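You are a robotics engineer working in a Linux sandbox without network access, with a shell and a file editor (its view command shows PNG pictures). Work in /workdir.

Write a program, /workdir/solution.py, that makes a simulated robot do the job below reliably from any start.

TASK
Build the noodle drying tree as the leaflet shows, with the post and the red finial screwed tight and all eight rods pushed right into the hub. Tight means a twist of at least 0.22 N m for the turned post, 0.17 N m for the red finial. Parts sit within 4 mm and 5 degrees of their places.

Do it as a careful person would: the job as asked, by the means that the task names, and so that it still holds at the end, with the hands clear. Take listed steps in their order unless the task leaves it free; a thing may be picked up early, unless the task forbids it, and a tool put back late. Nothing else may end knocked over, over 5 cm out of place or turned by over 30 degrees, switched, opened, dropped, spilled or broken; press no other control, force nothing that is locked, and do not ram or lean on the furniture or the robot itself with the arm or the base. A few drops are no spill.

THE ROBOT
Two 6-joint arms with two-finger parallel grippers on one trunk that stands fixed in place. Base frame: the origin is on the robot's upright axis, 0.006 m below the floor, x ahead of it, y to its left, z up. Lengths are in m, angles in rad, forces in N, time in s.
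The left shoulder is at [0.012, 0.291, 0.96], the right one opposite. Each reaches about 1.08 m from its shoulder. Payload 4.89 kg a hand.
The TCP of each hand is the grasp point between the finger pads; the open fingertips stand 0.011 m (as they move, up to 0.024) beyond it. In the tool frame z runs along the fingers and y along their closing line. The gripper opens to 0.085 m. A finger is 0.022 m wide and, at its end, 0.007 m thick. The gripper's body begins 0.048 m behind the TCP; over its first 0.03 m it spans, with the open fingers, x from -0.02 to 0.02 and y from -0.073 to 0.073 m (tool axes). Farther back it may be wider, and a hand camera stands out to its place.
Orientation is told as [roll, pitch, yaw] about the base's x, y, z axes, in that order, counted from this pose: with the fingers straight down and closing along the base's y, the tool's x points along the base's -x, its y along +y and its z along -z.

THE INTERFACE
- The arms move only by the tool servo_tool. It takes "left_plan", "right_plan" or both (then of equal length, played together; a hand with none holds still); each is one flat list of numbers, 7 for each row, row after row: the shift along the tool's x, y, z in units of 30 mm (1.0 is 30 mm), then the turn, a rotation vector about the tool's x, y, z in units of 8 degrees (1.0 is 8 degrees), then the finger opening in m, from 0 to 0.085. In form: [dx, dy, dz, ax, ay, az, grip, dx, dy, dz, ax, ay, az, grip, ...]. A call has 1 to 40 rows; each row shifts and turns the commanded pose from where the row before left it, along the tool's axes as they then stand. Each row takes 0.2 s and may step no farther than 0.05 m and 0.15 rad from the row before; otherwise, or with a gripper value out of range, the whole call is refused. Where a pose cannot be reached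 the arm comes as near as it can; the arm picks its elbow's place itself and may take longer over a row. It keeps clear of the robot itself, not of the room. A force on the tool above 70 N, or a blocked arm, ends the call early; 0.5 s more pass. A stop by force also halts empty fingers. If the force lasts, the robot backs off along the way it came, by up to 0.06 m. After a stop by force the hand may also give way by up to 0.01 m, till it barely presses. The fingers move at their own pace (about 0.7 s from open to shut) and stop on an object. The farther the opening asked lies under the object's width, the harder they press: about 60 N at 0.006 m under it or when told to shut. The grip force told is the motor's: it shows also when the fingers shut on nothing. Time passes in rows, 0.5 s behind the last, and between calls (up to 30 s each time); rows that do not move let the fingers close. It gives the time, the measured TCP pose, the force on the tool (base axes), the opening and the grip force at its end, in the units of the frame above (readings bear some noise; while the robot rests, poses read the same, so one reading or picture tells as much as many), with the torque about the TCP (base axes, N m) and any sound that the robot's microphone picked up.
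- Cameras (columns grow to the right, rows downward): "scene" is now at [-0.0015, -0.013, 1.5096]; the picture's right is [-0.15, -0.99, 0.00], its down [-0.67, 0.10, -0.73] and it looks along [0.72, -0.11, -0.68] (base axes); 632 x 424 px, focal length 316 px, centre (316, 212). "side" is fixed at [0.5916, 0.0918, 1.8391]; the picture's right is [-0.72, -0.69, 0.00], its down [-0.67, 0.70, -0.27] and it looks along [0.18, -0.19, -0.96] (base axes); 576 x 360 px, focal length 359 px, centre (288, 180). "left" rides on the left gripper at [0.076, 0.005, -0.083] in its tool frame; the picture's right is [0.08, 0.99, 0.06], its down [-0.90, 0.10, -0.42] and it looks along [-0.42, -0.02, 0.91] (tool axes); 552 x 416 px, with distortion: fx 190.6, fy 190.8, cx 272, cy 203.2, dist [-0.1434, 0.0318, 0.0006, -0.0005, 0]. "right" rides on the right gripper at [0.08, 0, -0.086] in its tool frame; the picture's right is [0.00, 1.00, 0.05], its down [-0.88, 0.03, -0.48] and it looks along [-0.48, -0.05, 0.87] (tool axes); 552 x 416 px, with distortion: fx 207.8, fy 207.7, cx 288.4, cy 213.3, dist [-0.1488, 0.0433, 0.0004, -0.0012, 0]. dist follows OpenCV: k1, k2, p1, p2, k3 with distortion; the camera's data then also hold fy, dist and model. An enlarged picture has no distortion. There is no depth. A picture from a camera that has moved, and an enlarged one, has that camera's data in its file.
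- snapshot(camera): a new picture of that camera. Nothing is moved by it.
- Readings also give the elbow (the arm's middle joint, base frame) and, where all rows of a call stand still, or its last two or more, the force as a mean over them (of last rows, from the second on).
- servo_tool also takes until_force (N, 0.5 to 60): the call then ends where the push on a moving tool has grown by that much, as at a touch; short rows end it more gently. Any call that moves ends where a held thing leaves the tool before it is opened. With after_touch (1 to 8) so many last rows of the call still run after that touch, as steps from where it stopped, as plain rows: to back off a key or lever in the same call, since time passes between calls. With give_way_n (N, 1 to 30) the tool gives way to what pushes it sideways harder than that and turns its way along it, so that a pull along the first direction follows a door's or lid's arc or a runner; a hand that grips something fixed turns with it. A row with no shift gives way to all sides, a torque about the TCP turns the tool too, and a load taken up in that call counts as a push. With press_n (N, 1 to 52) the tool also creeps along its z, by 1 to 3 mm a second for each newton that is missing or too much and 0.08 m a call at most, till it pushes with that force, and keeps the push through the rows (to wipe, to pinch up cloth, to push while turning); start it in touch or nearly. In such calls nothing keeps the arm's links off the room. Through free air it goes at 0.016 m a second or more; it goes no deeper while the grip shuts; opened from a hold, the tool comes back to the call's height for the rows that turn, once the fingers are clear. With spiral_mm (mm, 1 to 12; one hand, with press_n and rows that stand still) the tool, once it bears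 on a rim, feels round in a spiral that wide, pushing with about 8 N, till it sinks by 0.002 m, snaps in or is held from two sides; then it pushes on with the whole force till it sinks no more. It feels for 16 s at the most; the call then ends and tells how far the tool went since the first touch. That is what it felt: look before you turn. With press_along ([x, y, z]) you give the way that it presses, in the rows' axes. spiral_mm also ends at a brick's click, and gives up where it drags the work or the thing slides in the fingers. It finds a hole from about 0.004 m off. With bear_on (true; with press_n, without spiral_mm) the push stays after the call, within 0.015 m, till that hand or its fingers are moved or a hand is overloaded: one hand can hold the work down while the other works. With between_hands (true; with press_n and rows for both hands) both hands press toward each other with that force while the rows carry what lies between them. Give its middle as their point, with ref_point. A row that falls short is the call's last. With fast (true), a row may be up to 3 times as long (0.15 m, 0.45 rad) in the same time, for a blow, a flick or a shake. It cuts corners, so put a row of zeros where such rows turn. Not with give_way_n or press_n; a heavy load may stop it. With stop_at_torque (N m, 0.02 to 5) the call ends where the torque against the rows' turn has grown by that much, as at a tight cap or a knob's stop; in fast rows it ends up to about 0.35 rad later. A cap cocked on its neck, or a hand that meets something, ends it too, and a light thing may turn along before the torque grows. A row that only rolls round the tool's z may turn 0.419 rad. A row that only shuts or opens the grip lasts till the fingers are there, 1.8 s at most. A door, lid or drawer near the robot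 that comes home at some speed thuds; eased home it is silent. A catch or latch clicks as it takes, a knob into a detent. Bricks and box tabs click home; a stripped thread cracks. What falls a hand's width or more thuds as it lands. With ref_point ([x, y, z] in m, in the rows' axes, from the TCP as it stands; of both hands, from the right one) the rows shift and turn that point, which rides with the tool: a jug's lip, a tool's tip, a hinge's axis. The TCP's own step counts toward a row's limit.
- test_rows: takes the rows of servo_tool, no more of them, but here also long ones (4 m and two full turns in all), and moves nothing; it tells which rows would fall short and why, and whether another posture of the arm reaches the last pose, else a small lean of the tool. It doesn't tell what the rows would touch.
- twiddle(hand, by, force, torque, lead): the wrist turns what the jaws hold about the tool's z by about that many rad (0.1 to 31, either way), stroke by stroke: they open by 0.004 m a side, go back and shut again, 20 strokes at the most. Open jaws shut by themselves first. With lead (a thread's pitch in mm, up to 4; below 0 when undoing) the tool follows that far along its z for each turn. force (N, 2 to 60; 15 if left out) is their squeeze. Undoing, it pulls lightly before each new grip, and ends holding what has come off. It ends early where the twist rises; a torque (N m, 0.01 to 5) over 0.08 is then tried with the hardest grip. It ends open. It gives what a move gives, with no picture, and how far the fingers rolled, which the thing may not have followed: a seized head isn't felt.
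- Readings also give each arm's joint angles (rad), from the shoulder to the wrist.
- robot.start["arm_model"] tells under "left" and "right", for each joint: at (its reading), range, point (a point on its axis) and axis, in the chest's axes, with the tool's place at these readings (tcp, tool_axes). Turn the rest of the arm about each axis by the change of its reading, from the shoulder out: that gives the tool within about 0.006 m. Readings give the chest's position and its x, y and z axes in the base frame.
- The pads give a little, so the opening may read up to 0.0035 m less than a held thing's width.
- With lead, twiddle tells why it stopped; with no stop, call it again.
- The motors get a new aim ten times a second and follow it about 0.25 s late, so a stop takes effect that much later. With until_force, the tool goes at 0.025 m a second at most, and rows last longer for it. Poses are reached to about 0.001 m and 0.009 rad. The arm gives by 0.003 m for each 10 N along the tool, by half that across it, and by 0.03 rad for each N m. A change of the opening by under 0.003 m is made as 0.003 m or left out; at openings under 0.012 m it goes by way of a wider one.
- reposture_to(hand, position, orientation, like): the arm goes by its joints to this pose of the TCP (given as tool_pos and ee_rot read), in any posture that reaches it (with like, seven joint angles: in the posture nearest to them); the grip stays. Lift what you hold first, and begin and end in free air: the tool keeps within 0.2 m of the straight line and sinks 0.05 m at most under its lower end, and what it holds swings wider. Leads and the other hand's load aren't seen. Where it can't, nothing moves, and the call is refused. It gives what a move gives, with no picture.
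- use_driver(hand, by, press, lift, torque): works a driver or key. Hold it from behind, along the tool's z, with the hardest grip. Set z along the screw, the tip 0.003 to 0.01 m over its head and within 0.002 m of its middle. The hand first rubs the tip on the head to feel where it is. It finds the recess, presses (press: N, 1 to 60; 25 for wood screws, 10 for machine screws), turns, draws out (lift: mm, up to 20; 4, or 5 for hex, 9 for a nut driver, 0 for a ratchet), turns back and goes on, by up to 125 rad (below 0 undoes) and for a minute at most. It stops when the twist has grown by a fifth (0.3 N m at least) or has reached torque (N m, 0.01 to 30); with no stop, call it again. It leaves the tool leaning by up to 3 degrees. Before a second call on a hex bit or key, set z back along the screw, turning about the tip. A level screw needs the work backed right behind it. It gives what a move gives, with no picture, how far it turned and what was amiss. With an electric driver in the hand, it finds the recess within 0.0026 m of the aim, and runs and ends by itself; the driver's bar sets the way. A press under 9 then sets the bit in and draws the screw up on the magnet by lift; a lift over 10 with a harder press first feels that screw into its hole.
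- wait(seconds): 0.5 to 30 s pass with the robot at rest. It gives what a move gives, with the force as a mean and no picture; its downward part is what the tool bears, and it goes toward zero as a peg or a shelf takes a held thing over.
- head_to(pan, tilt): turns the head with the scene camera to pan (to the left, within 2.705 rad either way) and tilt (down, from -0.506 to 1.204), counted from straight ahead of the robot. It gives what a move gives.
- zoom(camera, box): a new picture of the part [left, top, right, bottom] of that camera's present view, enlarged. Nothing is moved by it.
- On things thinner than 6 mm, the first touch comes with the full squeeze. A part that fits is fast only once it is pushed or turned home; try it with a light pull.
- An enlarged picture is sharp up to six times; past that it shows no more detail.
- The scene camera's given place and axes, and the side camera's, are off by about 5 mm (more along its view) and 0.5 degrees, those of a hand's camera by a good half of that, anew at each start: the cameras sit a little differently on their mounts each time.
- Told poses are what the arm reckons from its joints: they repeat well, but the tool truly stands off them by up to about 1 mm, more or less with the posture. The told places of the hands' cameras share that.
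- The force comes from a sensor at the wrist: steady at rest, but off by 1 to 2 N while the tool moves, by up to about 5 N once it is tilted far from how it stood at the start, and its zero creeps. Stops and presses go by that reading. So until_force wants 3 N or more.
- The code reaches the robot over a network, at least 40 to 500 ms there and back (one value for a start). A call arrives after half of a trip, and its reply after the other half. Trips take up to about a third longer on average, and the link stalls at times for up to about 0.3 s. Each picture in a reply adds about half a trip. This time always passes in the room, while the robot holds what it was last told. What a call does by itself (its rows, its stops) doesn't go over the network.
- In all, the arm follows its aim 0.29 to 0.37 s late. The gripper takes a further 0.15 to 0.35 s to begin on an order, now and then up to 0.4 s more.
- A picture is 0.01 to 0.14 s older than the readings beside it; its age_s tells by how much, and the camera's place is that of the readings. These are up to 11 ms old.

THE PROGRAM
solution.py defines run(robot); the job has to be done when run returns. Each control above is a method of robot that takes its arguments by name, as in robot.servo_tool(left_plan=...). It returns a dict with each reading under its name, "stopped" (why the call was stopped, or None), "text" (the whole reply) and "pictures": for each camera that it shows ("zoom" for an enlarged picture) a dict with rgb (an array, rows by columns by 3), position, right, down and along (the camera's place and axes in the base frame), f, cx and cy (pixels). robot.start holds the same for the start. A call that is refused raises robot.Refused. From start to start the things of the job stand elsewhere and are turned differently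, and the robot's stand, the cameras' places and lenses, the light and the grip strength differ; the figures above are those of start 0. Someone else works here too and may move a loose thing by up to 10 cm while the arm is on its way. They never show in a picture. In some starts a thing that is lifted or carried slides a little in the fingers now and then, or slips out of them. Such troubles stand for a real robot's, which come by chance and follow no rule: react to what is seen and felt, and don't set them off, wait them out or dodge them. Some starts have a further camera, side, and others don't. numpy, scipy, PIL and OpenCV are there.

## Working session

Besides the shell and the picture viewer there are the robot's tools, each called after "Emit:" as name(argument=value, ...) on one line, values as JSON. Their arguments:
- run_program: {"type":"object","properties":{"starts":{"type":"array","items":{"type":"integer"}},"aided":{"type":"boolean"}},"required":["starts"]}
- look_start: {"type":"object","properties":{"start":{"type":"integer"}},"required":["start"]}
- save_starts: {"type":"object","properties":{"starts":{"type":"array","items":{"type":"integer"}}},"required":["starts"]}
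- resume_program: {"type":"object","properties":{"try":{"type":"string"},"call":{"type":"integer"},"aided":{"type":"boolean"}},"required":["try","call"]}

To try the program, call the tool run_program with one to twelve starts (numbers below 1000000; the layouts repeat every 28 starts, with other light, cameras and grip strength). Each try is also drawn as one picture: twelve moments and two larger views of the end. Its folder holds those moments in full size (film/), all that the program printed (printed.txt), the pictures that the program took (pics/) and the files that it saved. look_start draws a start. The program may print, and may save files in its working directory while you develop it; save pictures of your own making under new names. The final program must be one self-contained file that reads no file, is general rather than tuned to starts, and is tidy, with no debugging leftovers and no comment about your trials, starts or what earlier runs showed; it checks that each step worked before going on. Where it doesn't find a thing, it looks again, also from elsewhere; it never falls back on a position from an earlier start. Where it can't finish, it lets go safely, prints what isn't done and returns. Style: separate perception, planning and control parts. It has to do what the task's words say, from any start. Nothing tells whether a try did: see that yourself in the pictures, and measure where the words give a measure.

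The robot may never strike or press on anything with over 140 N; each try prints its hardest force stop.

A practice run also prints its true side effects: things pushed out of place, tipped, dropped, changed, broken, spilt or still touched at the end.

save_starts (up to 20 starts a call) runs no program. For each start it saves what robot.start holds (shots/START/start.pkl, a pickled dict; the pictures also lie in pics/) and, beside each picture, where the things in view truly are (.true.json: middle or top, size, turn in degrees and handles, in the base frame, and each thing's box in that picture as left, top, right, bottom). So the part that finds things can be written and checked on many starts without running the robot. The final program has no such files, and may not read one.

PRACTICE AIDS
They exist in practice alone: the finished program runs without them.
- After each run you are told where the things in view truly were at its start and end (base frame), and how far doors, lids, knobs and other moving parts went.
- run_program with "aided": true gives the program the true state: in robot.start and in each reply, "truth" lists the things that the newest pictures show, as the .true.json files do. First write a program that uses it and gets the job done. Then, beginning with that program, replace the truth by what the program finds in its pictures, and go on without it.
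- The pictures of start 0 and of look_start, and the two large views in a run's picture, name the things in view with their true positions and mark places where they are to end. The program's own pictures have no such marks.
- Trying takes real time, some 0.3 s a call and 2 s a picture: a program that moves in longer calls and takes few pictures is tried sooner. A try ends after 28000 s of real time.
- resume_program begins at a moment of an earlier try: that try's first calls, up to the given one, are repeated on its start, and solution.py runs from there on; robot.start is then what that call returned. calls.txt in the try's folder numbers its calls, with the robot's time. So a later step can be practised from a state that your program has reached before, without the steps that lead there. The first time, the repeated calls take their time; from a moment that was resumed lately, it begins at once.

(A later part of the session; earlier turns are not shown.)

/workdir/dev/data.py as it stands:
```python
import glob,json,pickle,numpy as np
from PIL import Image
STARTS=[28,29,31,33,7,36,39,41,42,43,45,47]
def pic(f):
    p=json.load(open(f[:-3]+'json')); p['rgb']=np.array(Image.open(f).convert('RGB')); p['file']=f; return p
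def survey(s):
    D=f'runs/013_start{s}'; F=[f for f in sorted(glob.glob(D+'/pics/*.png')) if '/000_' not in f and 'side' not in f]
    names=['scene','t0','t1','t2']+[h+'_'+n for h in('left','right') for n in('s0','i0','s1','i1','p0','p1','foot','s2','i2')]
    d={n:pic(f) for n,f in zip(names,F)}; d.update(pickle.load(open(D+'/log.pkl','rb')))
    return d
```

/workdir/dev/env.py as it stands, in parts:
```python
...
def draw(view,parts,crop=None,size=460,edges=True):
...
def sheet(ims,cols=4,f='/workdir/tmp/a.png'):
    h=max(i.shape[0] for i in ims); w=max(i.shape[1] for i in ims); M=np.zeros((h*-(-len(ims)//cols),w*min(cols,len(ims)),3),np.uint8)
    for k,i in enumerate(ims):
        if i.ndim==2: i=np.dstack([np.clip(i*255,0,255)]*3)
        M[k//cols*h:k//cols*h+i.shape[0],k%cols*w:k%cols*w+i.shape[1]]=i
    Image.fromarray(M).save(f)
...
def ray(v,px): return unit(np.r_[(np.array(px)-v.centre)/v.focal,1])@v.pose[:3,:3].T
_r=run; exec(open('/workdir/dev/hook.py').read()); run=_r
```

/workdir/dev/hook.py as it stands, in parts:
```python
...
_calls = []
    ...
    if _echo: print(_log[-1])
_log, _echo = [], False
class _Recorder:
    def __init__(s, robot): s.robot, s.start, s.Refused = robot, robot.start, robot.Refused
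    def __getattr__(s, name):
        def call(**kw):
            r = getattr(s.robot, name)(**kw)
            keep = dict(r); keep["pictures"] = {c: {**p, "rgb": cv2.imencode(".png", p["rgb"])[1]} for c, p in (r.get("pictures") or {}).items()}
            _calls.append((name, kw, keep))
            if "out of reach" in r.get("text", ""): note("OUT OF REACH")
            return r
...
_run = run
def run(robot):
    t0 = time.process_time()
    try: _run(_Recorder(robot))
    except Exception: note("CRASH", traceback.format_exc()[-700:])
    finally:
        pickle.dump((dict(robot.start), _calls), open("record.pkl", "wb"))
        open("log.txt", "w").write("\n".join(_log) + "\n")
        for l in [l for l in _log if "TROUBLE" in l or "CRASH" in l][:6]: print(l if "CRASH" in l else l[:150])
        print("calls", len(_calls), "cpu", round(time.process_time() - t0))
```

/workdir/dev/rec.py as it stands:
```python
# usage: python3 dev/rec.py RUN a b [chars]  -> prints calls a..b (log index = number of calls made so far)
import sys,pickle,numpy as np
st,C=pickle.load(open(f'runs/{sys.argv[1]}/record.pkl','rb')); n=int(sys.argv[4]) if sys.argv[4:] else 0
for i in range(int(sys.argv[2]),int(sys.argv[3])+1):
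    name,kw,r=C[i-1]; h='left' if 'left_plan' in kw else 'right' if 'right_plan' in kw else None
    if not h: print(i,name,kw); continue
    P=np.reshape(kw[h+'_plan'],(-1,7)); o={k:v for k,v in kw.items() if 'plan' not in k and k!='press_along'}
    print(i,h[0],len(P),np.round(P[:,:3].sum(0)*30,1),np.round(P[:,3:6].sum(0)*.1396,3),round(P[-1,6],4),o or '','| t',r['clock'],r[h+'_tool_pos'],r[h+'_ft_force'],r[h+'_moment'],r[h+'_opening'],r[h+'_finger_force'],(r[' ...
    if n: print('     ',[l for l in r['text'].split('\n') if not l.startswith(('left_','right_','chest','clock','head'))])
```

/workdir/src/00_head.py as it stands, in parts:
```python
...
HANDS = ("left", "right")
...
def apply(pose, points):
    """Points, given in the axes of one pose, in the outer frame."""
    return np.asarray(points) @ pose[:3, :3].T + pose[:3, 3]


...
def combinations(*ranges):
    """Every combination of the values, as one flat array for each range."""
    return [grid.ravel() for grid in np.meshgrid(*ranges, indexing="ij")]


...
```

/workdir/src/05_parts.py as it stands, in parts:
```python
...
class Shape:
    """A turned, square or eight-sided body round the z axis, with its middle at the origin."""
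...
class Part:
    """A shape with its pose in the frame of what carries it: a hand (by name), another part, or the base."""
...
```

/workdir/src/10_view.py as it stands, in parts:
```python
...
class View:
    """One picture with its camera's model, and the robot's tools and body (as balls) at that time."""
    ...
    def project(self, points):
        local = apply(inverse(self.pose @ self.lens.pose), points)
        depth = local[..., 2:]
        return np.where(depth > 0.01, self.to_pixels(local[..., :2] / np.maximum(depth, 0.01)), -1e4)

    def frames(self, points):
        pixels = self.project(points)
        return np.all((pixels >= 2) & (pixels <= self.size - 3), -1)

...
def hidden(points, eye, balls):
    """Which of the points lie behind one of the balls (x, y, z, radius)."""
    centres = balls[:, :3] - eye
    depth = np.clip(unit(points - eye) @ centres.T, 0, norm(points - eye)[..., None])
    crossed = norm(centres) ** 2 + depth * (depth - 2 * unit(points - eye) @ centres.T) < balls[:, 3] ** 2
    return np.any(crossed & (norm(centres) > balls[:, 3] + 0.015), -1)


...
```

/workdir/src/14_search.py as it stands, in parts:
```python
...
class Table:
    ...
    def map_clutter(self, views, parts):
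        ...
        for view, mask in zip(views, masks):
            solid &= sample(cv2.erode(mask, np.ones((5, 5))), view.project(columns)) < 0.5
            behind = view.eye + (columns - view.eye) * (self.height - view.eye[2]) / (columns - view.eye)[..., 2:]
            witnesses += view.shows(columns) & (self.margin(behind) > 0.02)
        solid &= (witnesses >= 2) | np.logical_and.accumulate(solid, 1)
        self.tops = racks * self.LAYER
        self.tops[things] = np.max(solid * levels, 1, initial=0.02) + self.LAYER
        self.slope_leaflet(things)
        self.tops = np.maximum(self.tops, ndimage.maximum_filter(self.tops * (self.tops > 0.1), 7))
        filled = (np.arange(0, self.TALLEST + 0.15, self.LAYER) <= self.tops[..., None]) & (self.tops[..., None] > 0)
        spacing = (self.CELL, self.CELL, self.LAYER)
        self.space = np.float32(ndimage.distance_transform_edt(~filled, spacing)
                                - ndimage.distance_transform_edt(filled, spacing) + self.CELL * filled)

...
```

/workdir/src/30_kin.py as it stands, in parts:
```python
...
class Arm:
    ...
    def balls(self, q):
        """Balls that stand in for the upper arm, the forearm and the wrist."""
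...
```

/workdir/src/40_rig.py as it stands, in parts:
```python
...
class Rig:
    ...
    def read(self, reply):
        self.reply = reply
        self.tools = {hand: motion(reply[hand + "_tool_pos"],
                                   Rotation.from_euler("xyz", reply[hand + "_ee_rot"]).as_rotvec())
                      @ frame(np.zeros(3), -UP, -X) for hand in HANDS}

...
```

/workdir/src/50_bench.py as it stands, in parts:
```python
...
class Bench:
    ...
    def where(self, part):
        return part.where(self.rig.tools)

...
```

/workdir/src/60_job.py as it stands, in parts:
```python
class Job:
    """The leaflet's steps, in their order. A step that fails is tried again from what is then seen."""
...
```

```bash
cd /workdir && python3 - <<'EOF'
import re
p='src/14_search.py'; s=open(p).read()
s=s.replace("""        self.tops = np.maximum(self.tops, ndimage.maximum_filter(self.tops * (self.tops > 0.1), 7))
        filled =""","""        self.tops = np.maximum(self.tops, ndimage.maximum_filter(self.tops * (self.tops > 0.1), 7))
        self.measure_space()

    def measure_space(self):
        filled =""")
open(p,'w').write(s)
p='dev/hook.py'; s=open(p).read()
s=s.replace("""            r = getattr(s.robot, name)(**kw)
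""","""            _states.append(_state())
            r = getattr(s.robot, name)(**kw)
""").replace("""_log, _echo = [], False
""","""_log, _echo, _states, _jobs = [], False, [], []
def _state():
    if not _jobs: return None
    b = _jobs[-1].bench; P = b.parts
    return dict(parts=[(p.shape.name, p.shape.size, p.pose, P.index(p.carrier) if isinstance(p.carrier, Part) else p.carrier, {k: v for k, v in vars(p).items() if k not in ("shape", "pose", "carrier")}) for p in P],
                lenses={c: (l.pose, l.white) for c, l in b.rig.lenses.items()}, asked=dict(b.rig.asked),
                table={k: v for k, v in vars(b.table).items() if k != "space"})
_init = Job.__init__
def _job_init(s, robot): _init(s, robot); _jobs.append(s)
Job.__init__ = _job_init
""").replace("""        open("log.txt",""","""        pickle.dump(_states + [_state()], open("states.pkl", "wb"))
        open("log.txt",""")
open(p,'w').write(s)
p='dev/env.py'; s=open(p).read()
s+='''
class Tape:
    """Plays back recorded replies, whatever is asked."""
    class Refused(Exception): pass
    def __init__(s,run):
        s.start,s.calls=pickle.load(open(f'/workdir/runs/{run}/record.pkl','rb')); s.i=0; s.stop=None
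    def reply(s,i):
        r=s.calls[i][2]; return {**r,'pictures':{c:{**p,'rgb':cv2.imdecode(p['rgb'],1)} for c,p in r['pictures'].items()}}
    def __getattr__(s,name):
        def call(**kw):
            if s.i==s.stop or s.calls[s.i][0]!=name: raise StopIteration if 0 else EOFError(f'{s.i}: asked {name}, tape has {s.calls[s.i][0]}')
            s.i+=1; return s.reply(s.i-1)
        return call
def state(run,n):
    """The job as it was after n calls (just before call n+1)."""
    t=Tape(run); j=Job(t); S=pickle.load(open(f'/workdir/runs/{run}/states.pkl','rb'))[n]; b=j.bench; sh={}
    for name,size,pose,c,extra in S['parts']:
        p=Part(sh.setdefault(name,Shape(name,size)),pose,c); vars(p).update(extra); b.parts.append(p)
    for p in b.parts:
        if isinstance(p.carrier,int): p.carrier=b.parts[p.carrier]
    b.foot=b.parts[0] if b.parts else None; vars(b.table).update(S['table']); j.rig.asked=S['asked']
    if b.table.tops is not None: b.table.measure_space()
    for c,(pose,white) in S['lenses'].items(): j.rig.lenses[c].pose,j.rig.lenses[c].white=pose,white
    for i in range(n-1,-1,-1):
        if 'left_tool_pos' in t.calls[i][2]: j.rig.read(t.calls[i][2]); break
    t.i=n; return j
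def shot(run,n):
    """The picture of call n, and the job after what was made of it."""
    j=state(run,n-1); t=j.rig.robot; kw=t.calls[n-1][1]; r=t.reply(n-1); m=n
    v=View(list(r['pictures'].values())[0],j.rig.lenses[kw['camera']],j.rig.tools,np.concatenate([j.rig.balls(h) for h in HANDS]))
    while m<len(t.calls) and t.calls[m][0] in('zoom','snapshot'): m+=1
    return v,state(run,m)
def show(items,cols=3,size=520,crop=False):
    ims=[]
    for run,n,*names in items:
        v,j=shot(run,n); ims.append(draw(v,[p for p in j.bench.parts if not p.lost and (not names or p.shape.name in names) and v.frames(apply(p.where(v.tools),p.shape.mesh)).any()],crop,size))
        cv2.putText(ims[-1],f'{run} {n}',(4,14),0,.5,(255,255,0),1)
    sheet(ims,cols)
def replay(run):
    """Runs the present source against a tape; writes states.pkl."""
    _calls.clear(); _states.clear(); _jobs.clear()
    try: _run(_Recorder(Tape(run)))
    except (EOFError,IndexError,Trouble) as e: print('ended',e)
    pickle.dump(_states+[_state()],open(f'/workdir/runs/{run}/states.pkl','wb'))
'''
open(p,'w').write(s)
EOF
cat > dev/show.py <<'EOF'
# usage: python3 dev/show.py RUN n[:name,name] ... [RUN n ...]  -> tmp/a.png
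from env import *
items=[]
for a in sys.argv[1:]:
    if '_' in a: r=a
    else: n,_,names=a.partition(':'); items.append((r,int(n),*filter(None,names.split(','))))
show(items,cols=3 if len(items)>4 or len(items)==3 else 2,size=520 if len(items)>4 or len(items)==3 else 700)
EOF
cd dev && python3 -c "
from env import *
for s in (16,43,28,31): replay(f'014_start{s}')
" && cd .. && python3 dev/show.py 014_start16 51:post 54:post 56:post,foot 57:post,foot 014_start31 53:post 56:post,foot
```

```text
Stopped because the tree is not where it was. Not done: screwing the post into the foot, putting the hub on the post, screwing the finial on, pushing rod 1 in, pushing rod 2 in, pushing rod 3 in, pushing rod 4 in, pushing rod 5 in, pushing rod 6 in, pushing rod 7 in, pushing rod 8 in, checking the rods.
ended 94: asked zoom, tape has servo_tool
Stopped because the tree is not where it was. Not done: screwing the finial on, pushing rod 1 in, pushing rod 2 in, pushing rod 3 in, pushing rod 4 in, pushing rod 5 in, pushing rod 6 in, pushing rod 7 in, pushing rod 8 in, checking the rods.
ended the right hand was stopped on its way: stopped in row 14 (right hand): the force on the tool passed its limit at 89 N (the readings are from after the stop); the commanded pose is now the measured one
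Stopped because the tree is not where it was. Not done: screwing the post into the foot, putting the hub on the post, screwing the finial on, pushing rod 1 in, pushing rod 2 in, pushing rod 3 in, pushing rod 4 in, pushing rod 5 in, pushing rod 6 in, pushing rod 7 in, pushing rod 8 in, checking the rods.
ended the left hand was stopped on its way: stopped in row 19 (left hand): the held thing left the tool; the commanded pose is now the measured one
```

View /workdir/tmp/a.png

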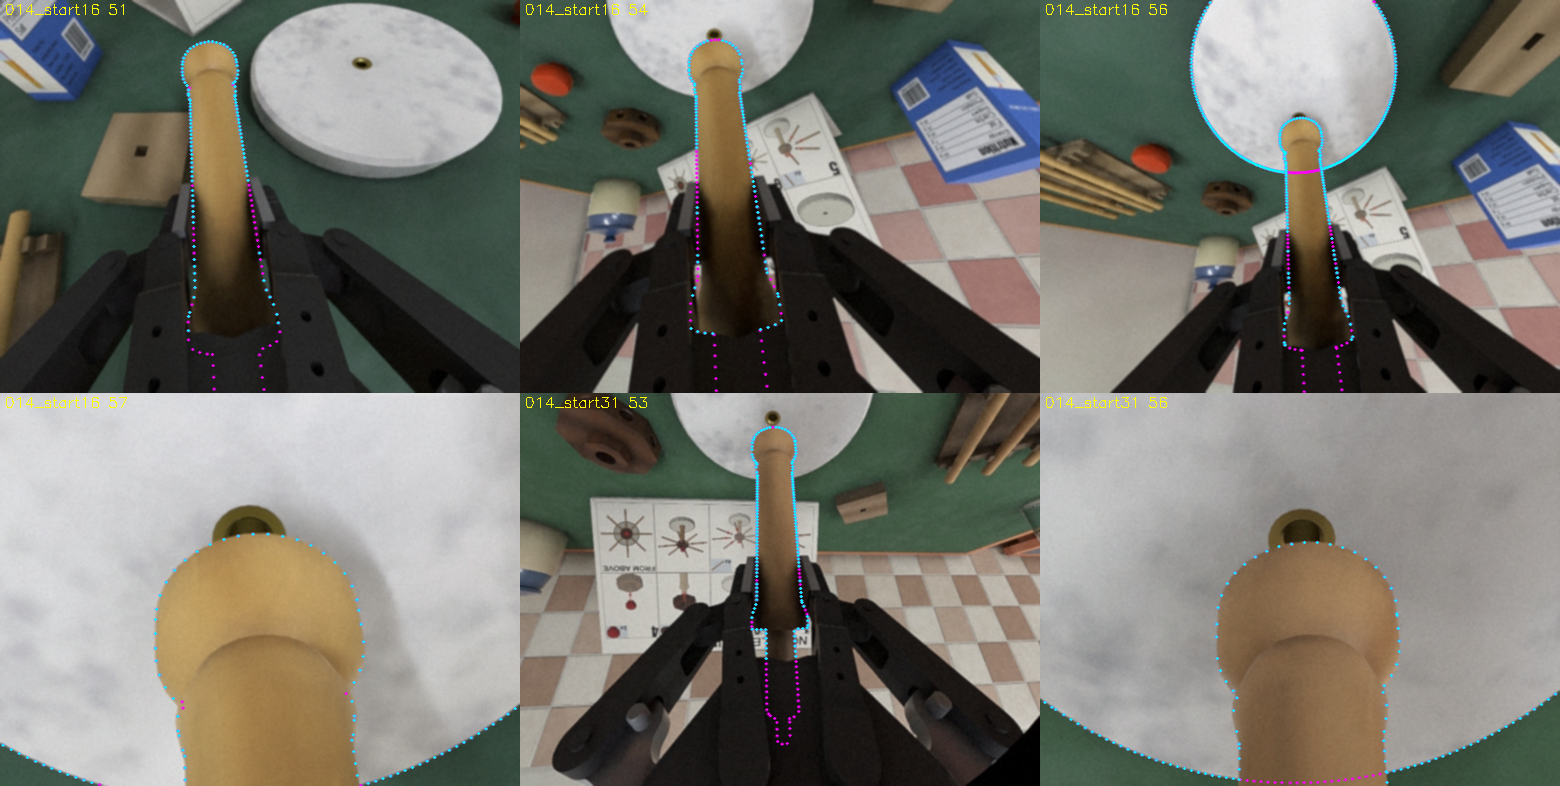

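```bash
cd /workdir && python3 dev/show.py 014_start28 154:post,foot,hub 157:post,hub 158:post,hub 191:post,hub,foot,finial 194:hub,finial,post 195:hub,finial,post
```

```text
(no output)
```

View /workdir/tmp/a.png

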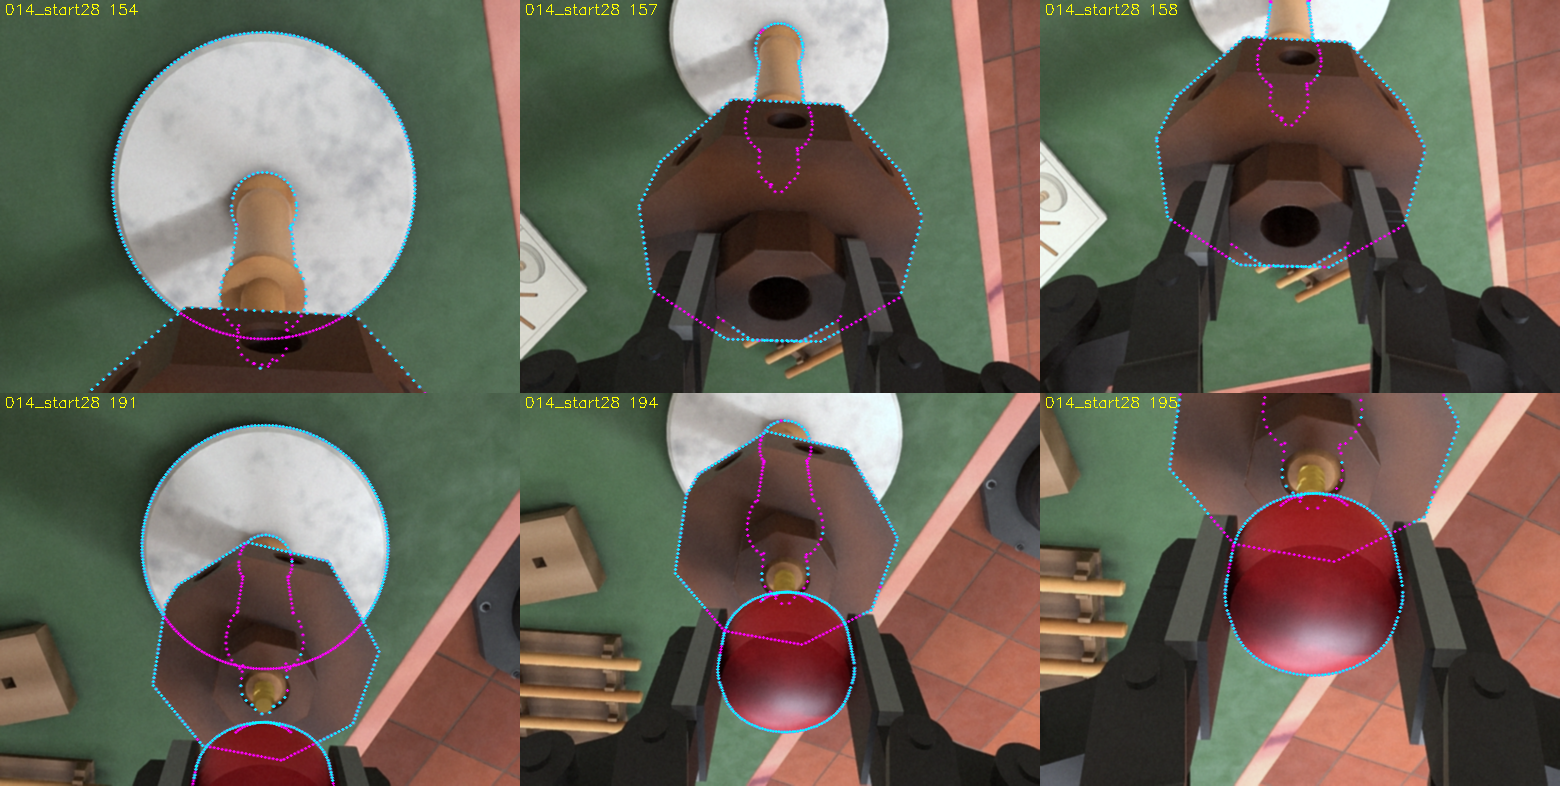

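```bash
cd /workdir && grep -n "" runs/014_start43/calls.txt | sed -n '120,125p' | cut -c1-150; cat > tmp/x.py <<'EOF'

def run(robot):
    def go(a,n=1,g=0.010,**kw):
        r=robot.servo_tool(left_plan=[0,0,a/n*0.00125/6.283/0.03,0,0,a/n/np.radians(8),g]*n,**kw)
        print(round(a,3),r['left_ee_rot'][2],r['left_moment'][2],r['left_ft_force'],r['left_finger_force'],(r['stopped'] or '')[:20],[l for l in r['text'].split('\n') if 'sound' in l or 'crack' in l or 'micro' in l])
        return r
    go(2.6,20,0.0155)
    go(0,3)
    for i in range(30):
        r=go(0.02)
        if r['left_moment'][2]>0.5: break
    go(0,5)
    for i in range(4): go(0.02)
    go(0,3,0.03)
EOF
cat src/00_head.py tmp/x.py > solution.py
```

```text
120:120 281.9 s servo_tool
121:121 283.3 s servo_tool
122:122 285.3 s servo_tool
123:123 290.7 s servo_tool
124:124 292.6 s servo_tool
125:125 294.0 s servo_tool
```

Emit:
resume_program(try="runs/014_start43", call=122)

```text
start 43: the program ran to its end; ended at 333 s after 35 calls; force stops 0; side effects: the hand isn't clear of tree post; picture: runs/015_start43/film.png
truly, at the start (base frame, m): marble foot middle [0.802, 0.225, 0.751], turned -59.0 degrees; eight-sided hub middle [0.914, 0.032, 0.758], turned -160.0 degrees; drying rod middle [0.646, 0.562, 0.76], turned 97.0 degrees; drying rod middle [0.659, 0.498, 0.76], turned 97.0 degrees; drying rod middle [0.665, 0.453, 0.76], turned 97.0 degrees; drying rod middle [0.671, 0.408, 0.76], turned 97.0 degrees; drying rod middle [0.889, -0.089, 0.76], turned 82.0 degrees; drying rod middle [0.882, -0.134, 0.76], turned 82.0 degrees; drying rod middle [0.876, -0.179, 0.76], turned 82.0 degrees; drying rod middle [0.87, -0.224, 0.76], turned 82.0 degrees; turned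 post middle [0.968, 0.401, 0.755], turned 107.0 degrees; red finial middle [0.806, 0.028, 0.751], turned -44.0 degrees; rod rest middle [0.662, 0.477, 0.748], turned -83.0 degrees; post block middle [0.868, 0.42, 0.748], turned -75.0 degrees; plum tomatoes tin middle [0.849, 0.559, 0.789], turned -93.0 degrees
truly, at the end (base frame, m): marble foot middle [0.802, 0.226, 0.751], turned -59.0 degrees; eight-sided hub middle [0.914, 0.032, 0.758], turned -160.0 degrees; drying rod middle [0.646, 0.562, 0.76], turned 97.0 degrees; drying rod middle [0.659, 0.498, 0.76], turned 97.0 degrees; drying rod middle [0.665, 0.453, 0.76], turned 97.0 degrees; drying rod middle [0.671, 0.408, 0.76], turned 97.0 degrees; drying rod middle [0.889, -0.089, 0.76], turned 82.0 degrees; drying rod middle [0.882, -0.134, 0.76], turned 82.0 degrees; drying rod middle [0.876, -0.179, 0.76], turned 82.0 degrees; drying rod middle [0.87, -0.224, 0.76], turned 82.0 degrees; turned post middle [0.802, 0.226, 0.869], turned 12.0 degrees; red finial middle [0.806, 0.028, 0.751], turned -44.0 degrees; post block middle [0.868, 0.42, 0.748], turned -75.0 degrees; rod rest middle [0.662, 0.477, 0.748], turned -83.0 degrees; plum tomatoes tin middle [0.849, 0.559, 0.789], turned -93.0 degrees; leaflet middle [1.153, 0.355, 0.873], turned -78.0 degrees
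2.6 -1.583 0.02 [-4.5, -1.6, 0.3] 25.7  []
0 -1.59 0.01 [-3.6, -3.1, 0.5] 90.4  []
0.02 -1.602 0.03 [-4.7, -1.1, 0.3] 90.3  []
0.02 -1.625 0.05 [-3.9, -3.1, 0.3] 90.5  []
0.02 -1.646 0.05 [-4.0, -0.8, 0.6] 90.6  []
0.02 -1.667 0.06 [-3.5, -3.1, 0.2] 90.1  []
0.02 -1.687 0.07 [-4.2, -1.1, 0.2] 90.6  []
0.02 -1.7 0.08 [-4.5, -1.0, 0.4] 90.3  []
0.02 -1.722 0.1 [-3.4, -3.2, 0.4] 90.2  []
0.02 -1.744 0.1 [-4.1, -1.2, 0.1] 90.4  []
0.02 -1.763 0.11 [-4.2, -1.1, 0.2] 89.9  []
0.02 -1.782 0.11 [-3.7, -3.4, 0.4] 90.0  []
0.02 -1.803 0.12 [-4.2, -1.1, 0.2] 90.0  []
0.02 -1.822 0.14 [-4.5, -0.8, 0.2] 90.3  []
0.02 -1.84 0.15 [-4.7, -0.5, 0.0] 90.0  []
0.02 -1.861 0.16 [-4.6, -0.5, 0.3] 90.3  []
0.02 -1.887 0.17 [-4.6, -0.9, 0.2] 90.1  []
0.02 -1.904 0.17 [-4.5, -0.7, 0.2] 90.9  []
0.02 -1.92 0.18 [-4.8, -0.8, 0.3] 89.8  []
0.02 -1.943 0.19 [-5.0, -0.8, 0.0] 90.0  []
0.02 -1.96 0.19 [-4.9, -0.8, 0.2] 90.0  []
0.02 -1.984 0.2 [-4.9, -0.5, 0.4] 89.9  []
0.02 -2.0 0.21 [-4.5, -0.7, 0.4] 90.4  []
0.02 -2.019 0.22 [-4.9, -0.8, 0.4] 90.1  []
0.02 -2.042 0.21 [-4.6, -1.0, 0.4] 90.4  []
0.02 -2.059 0.21 [-4.6, -1.0, 0.2] 89.7  []
0.02 -2.079 0.22 [-4.5, -0.6, 0.5] 90.2  []
0.02 -2.096 0.5 [-4.9, -1.2, 0.4] 90.1  []
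0.02 -2.11 0.52 [-4.8, -0.1, 0.3] 90.0  []
0 -2.112 0.51 [-4.9, -0.1, 0.4] 90.3  []
0.02 -2.133 0.5 [-4.1, -1.1, 0.0] 89.7  []
0.02 -2.15 0.48 [-4.1, -0.7, 0.3] 89.8  []
0.02 -2.175 0.44 [-4.7, -0.7, 0.3] 90.8  []
0.02 -2.192 0.4 [-4.0, -0.9, 0.6] 90.3  []
0 -2.203 0.0 [-0.1, -0.1, -0.1] 0.1  []
```

```bash
cd /workdir
cd dev && python3 -c "
from env import *
ims=[]
for r,n in (('014_start16',54),('014_start43',46),('014_start28',147),('014_start28',184)):
    v,j=shot(r,n); h=j.rig.robot.calls[n-1][1]['camera']; T=v.tools[h]
    im=np.clip(v.rgb*1.8,0,255).astype(np.uint8)
    P=apply(T,np.stack(combinations(np.arange(-.25,.2,.004),np.arange(-.2,.2,.004),[0.03]),-1))
    for q in v.project(P[hidden(P,v.eye,v.balls)]): cv2.circle(im,tuple(int(x) for x in q),1,(255,0,255),-1)
    for x,z,c in ((.02,-.048,(255,255,0)),(.0,-.048,(0,255,0)),(-.02,-.048,(0,255,255))):
        for q in v.project(apply(T,[(x,y,z) for y in np.arange(-.03,.03,.002)])): cv2.circle(im,tuple(int(x) for x in q),1,c,-1)
    ims.append(cv2.resize(im,(690,520)))
sheet(ims,2)
"
```

```text
(no output)
```

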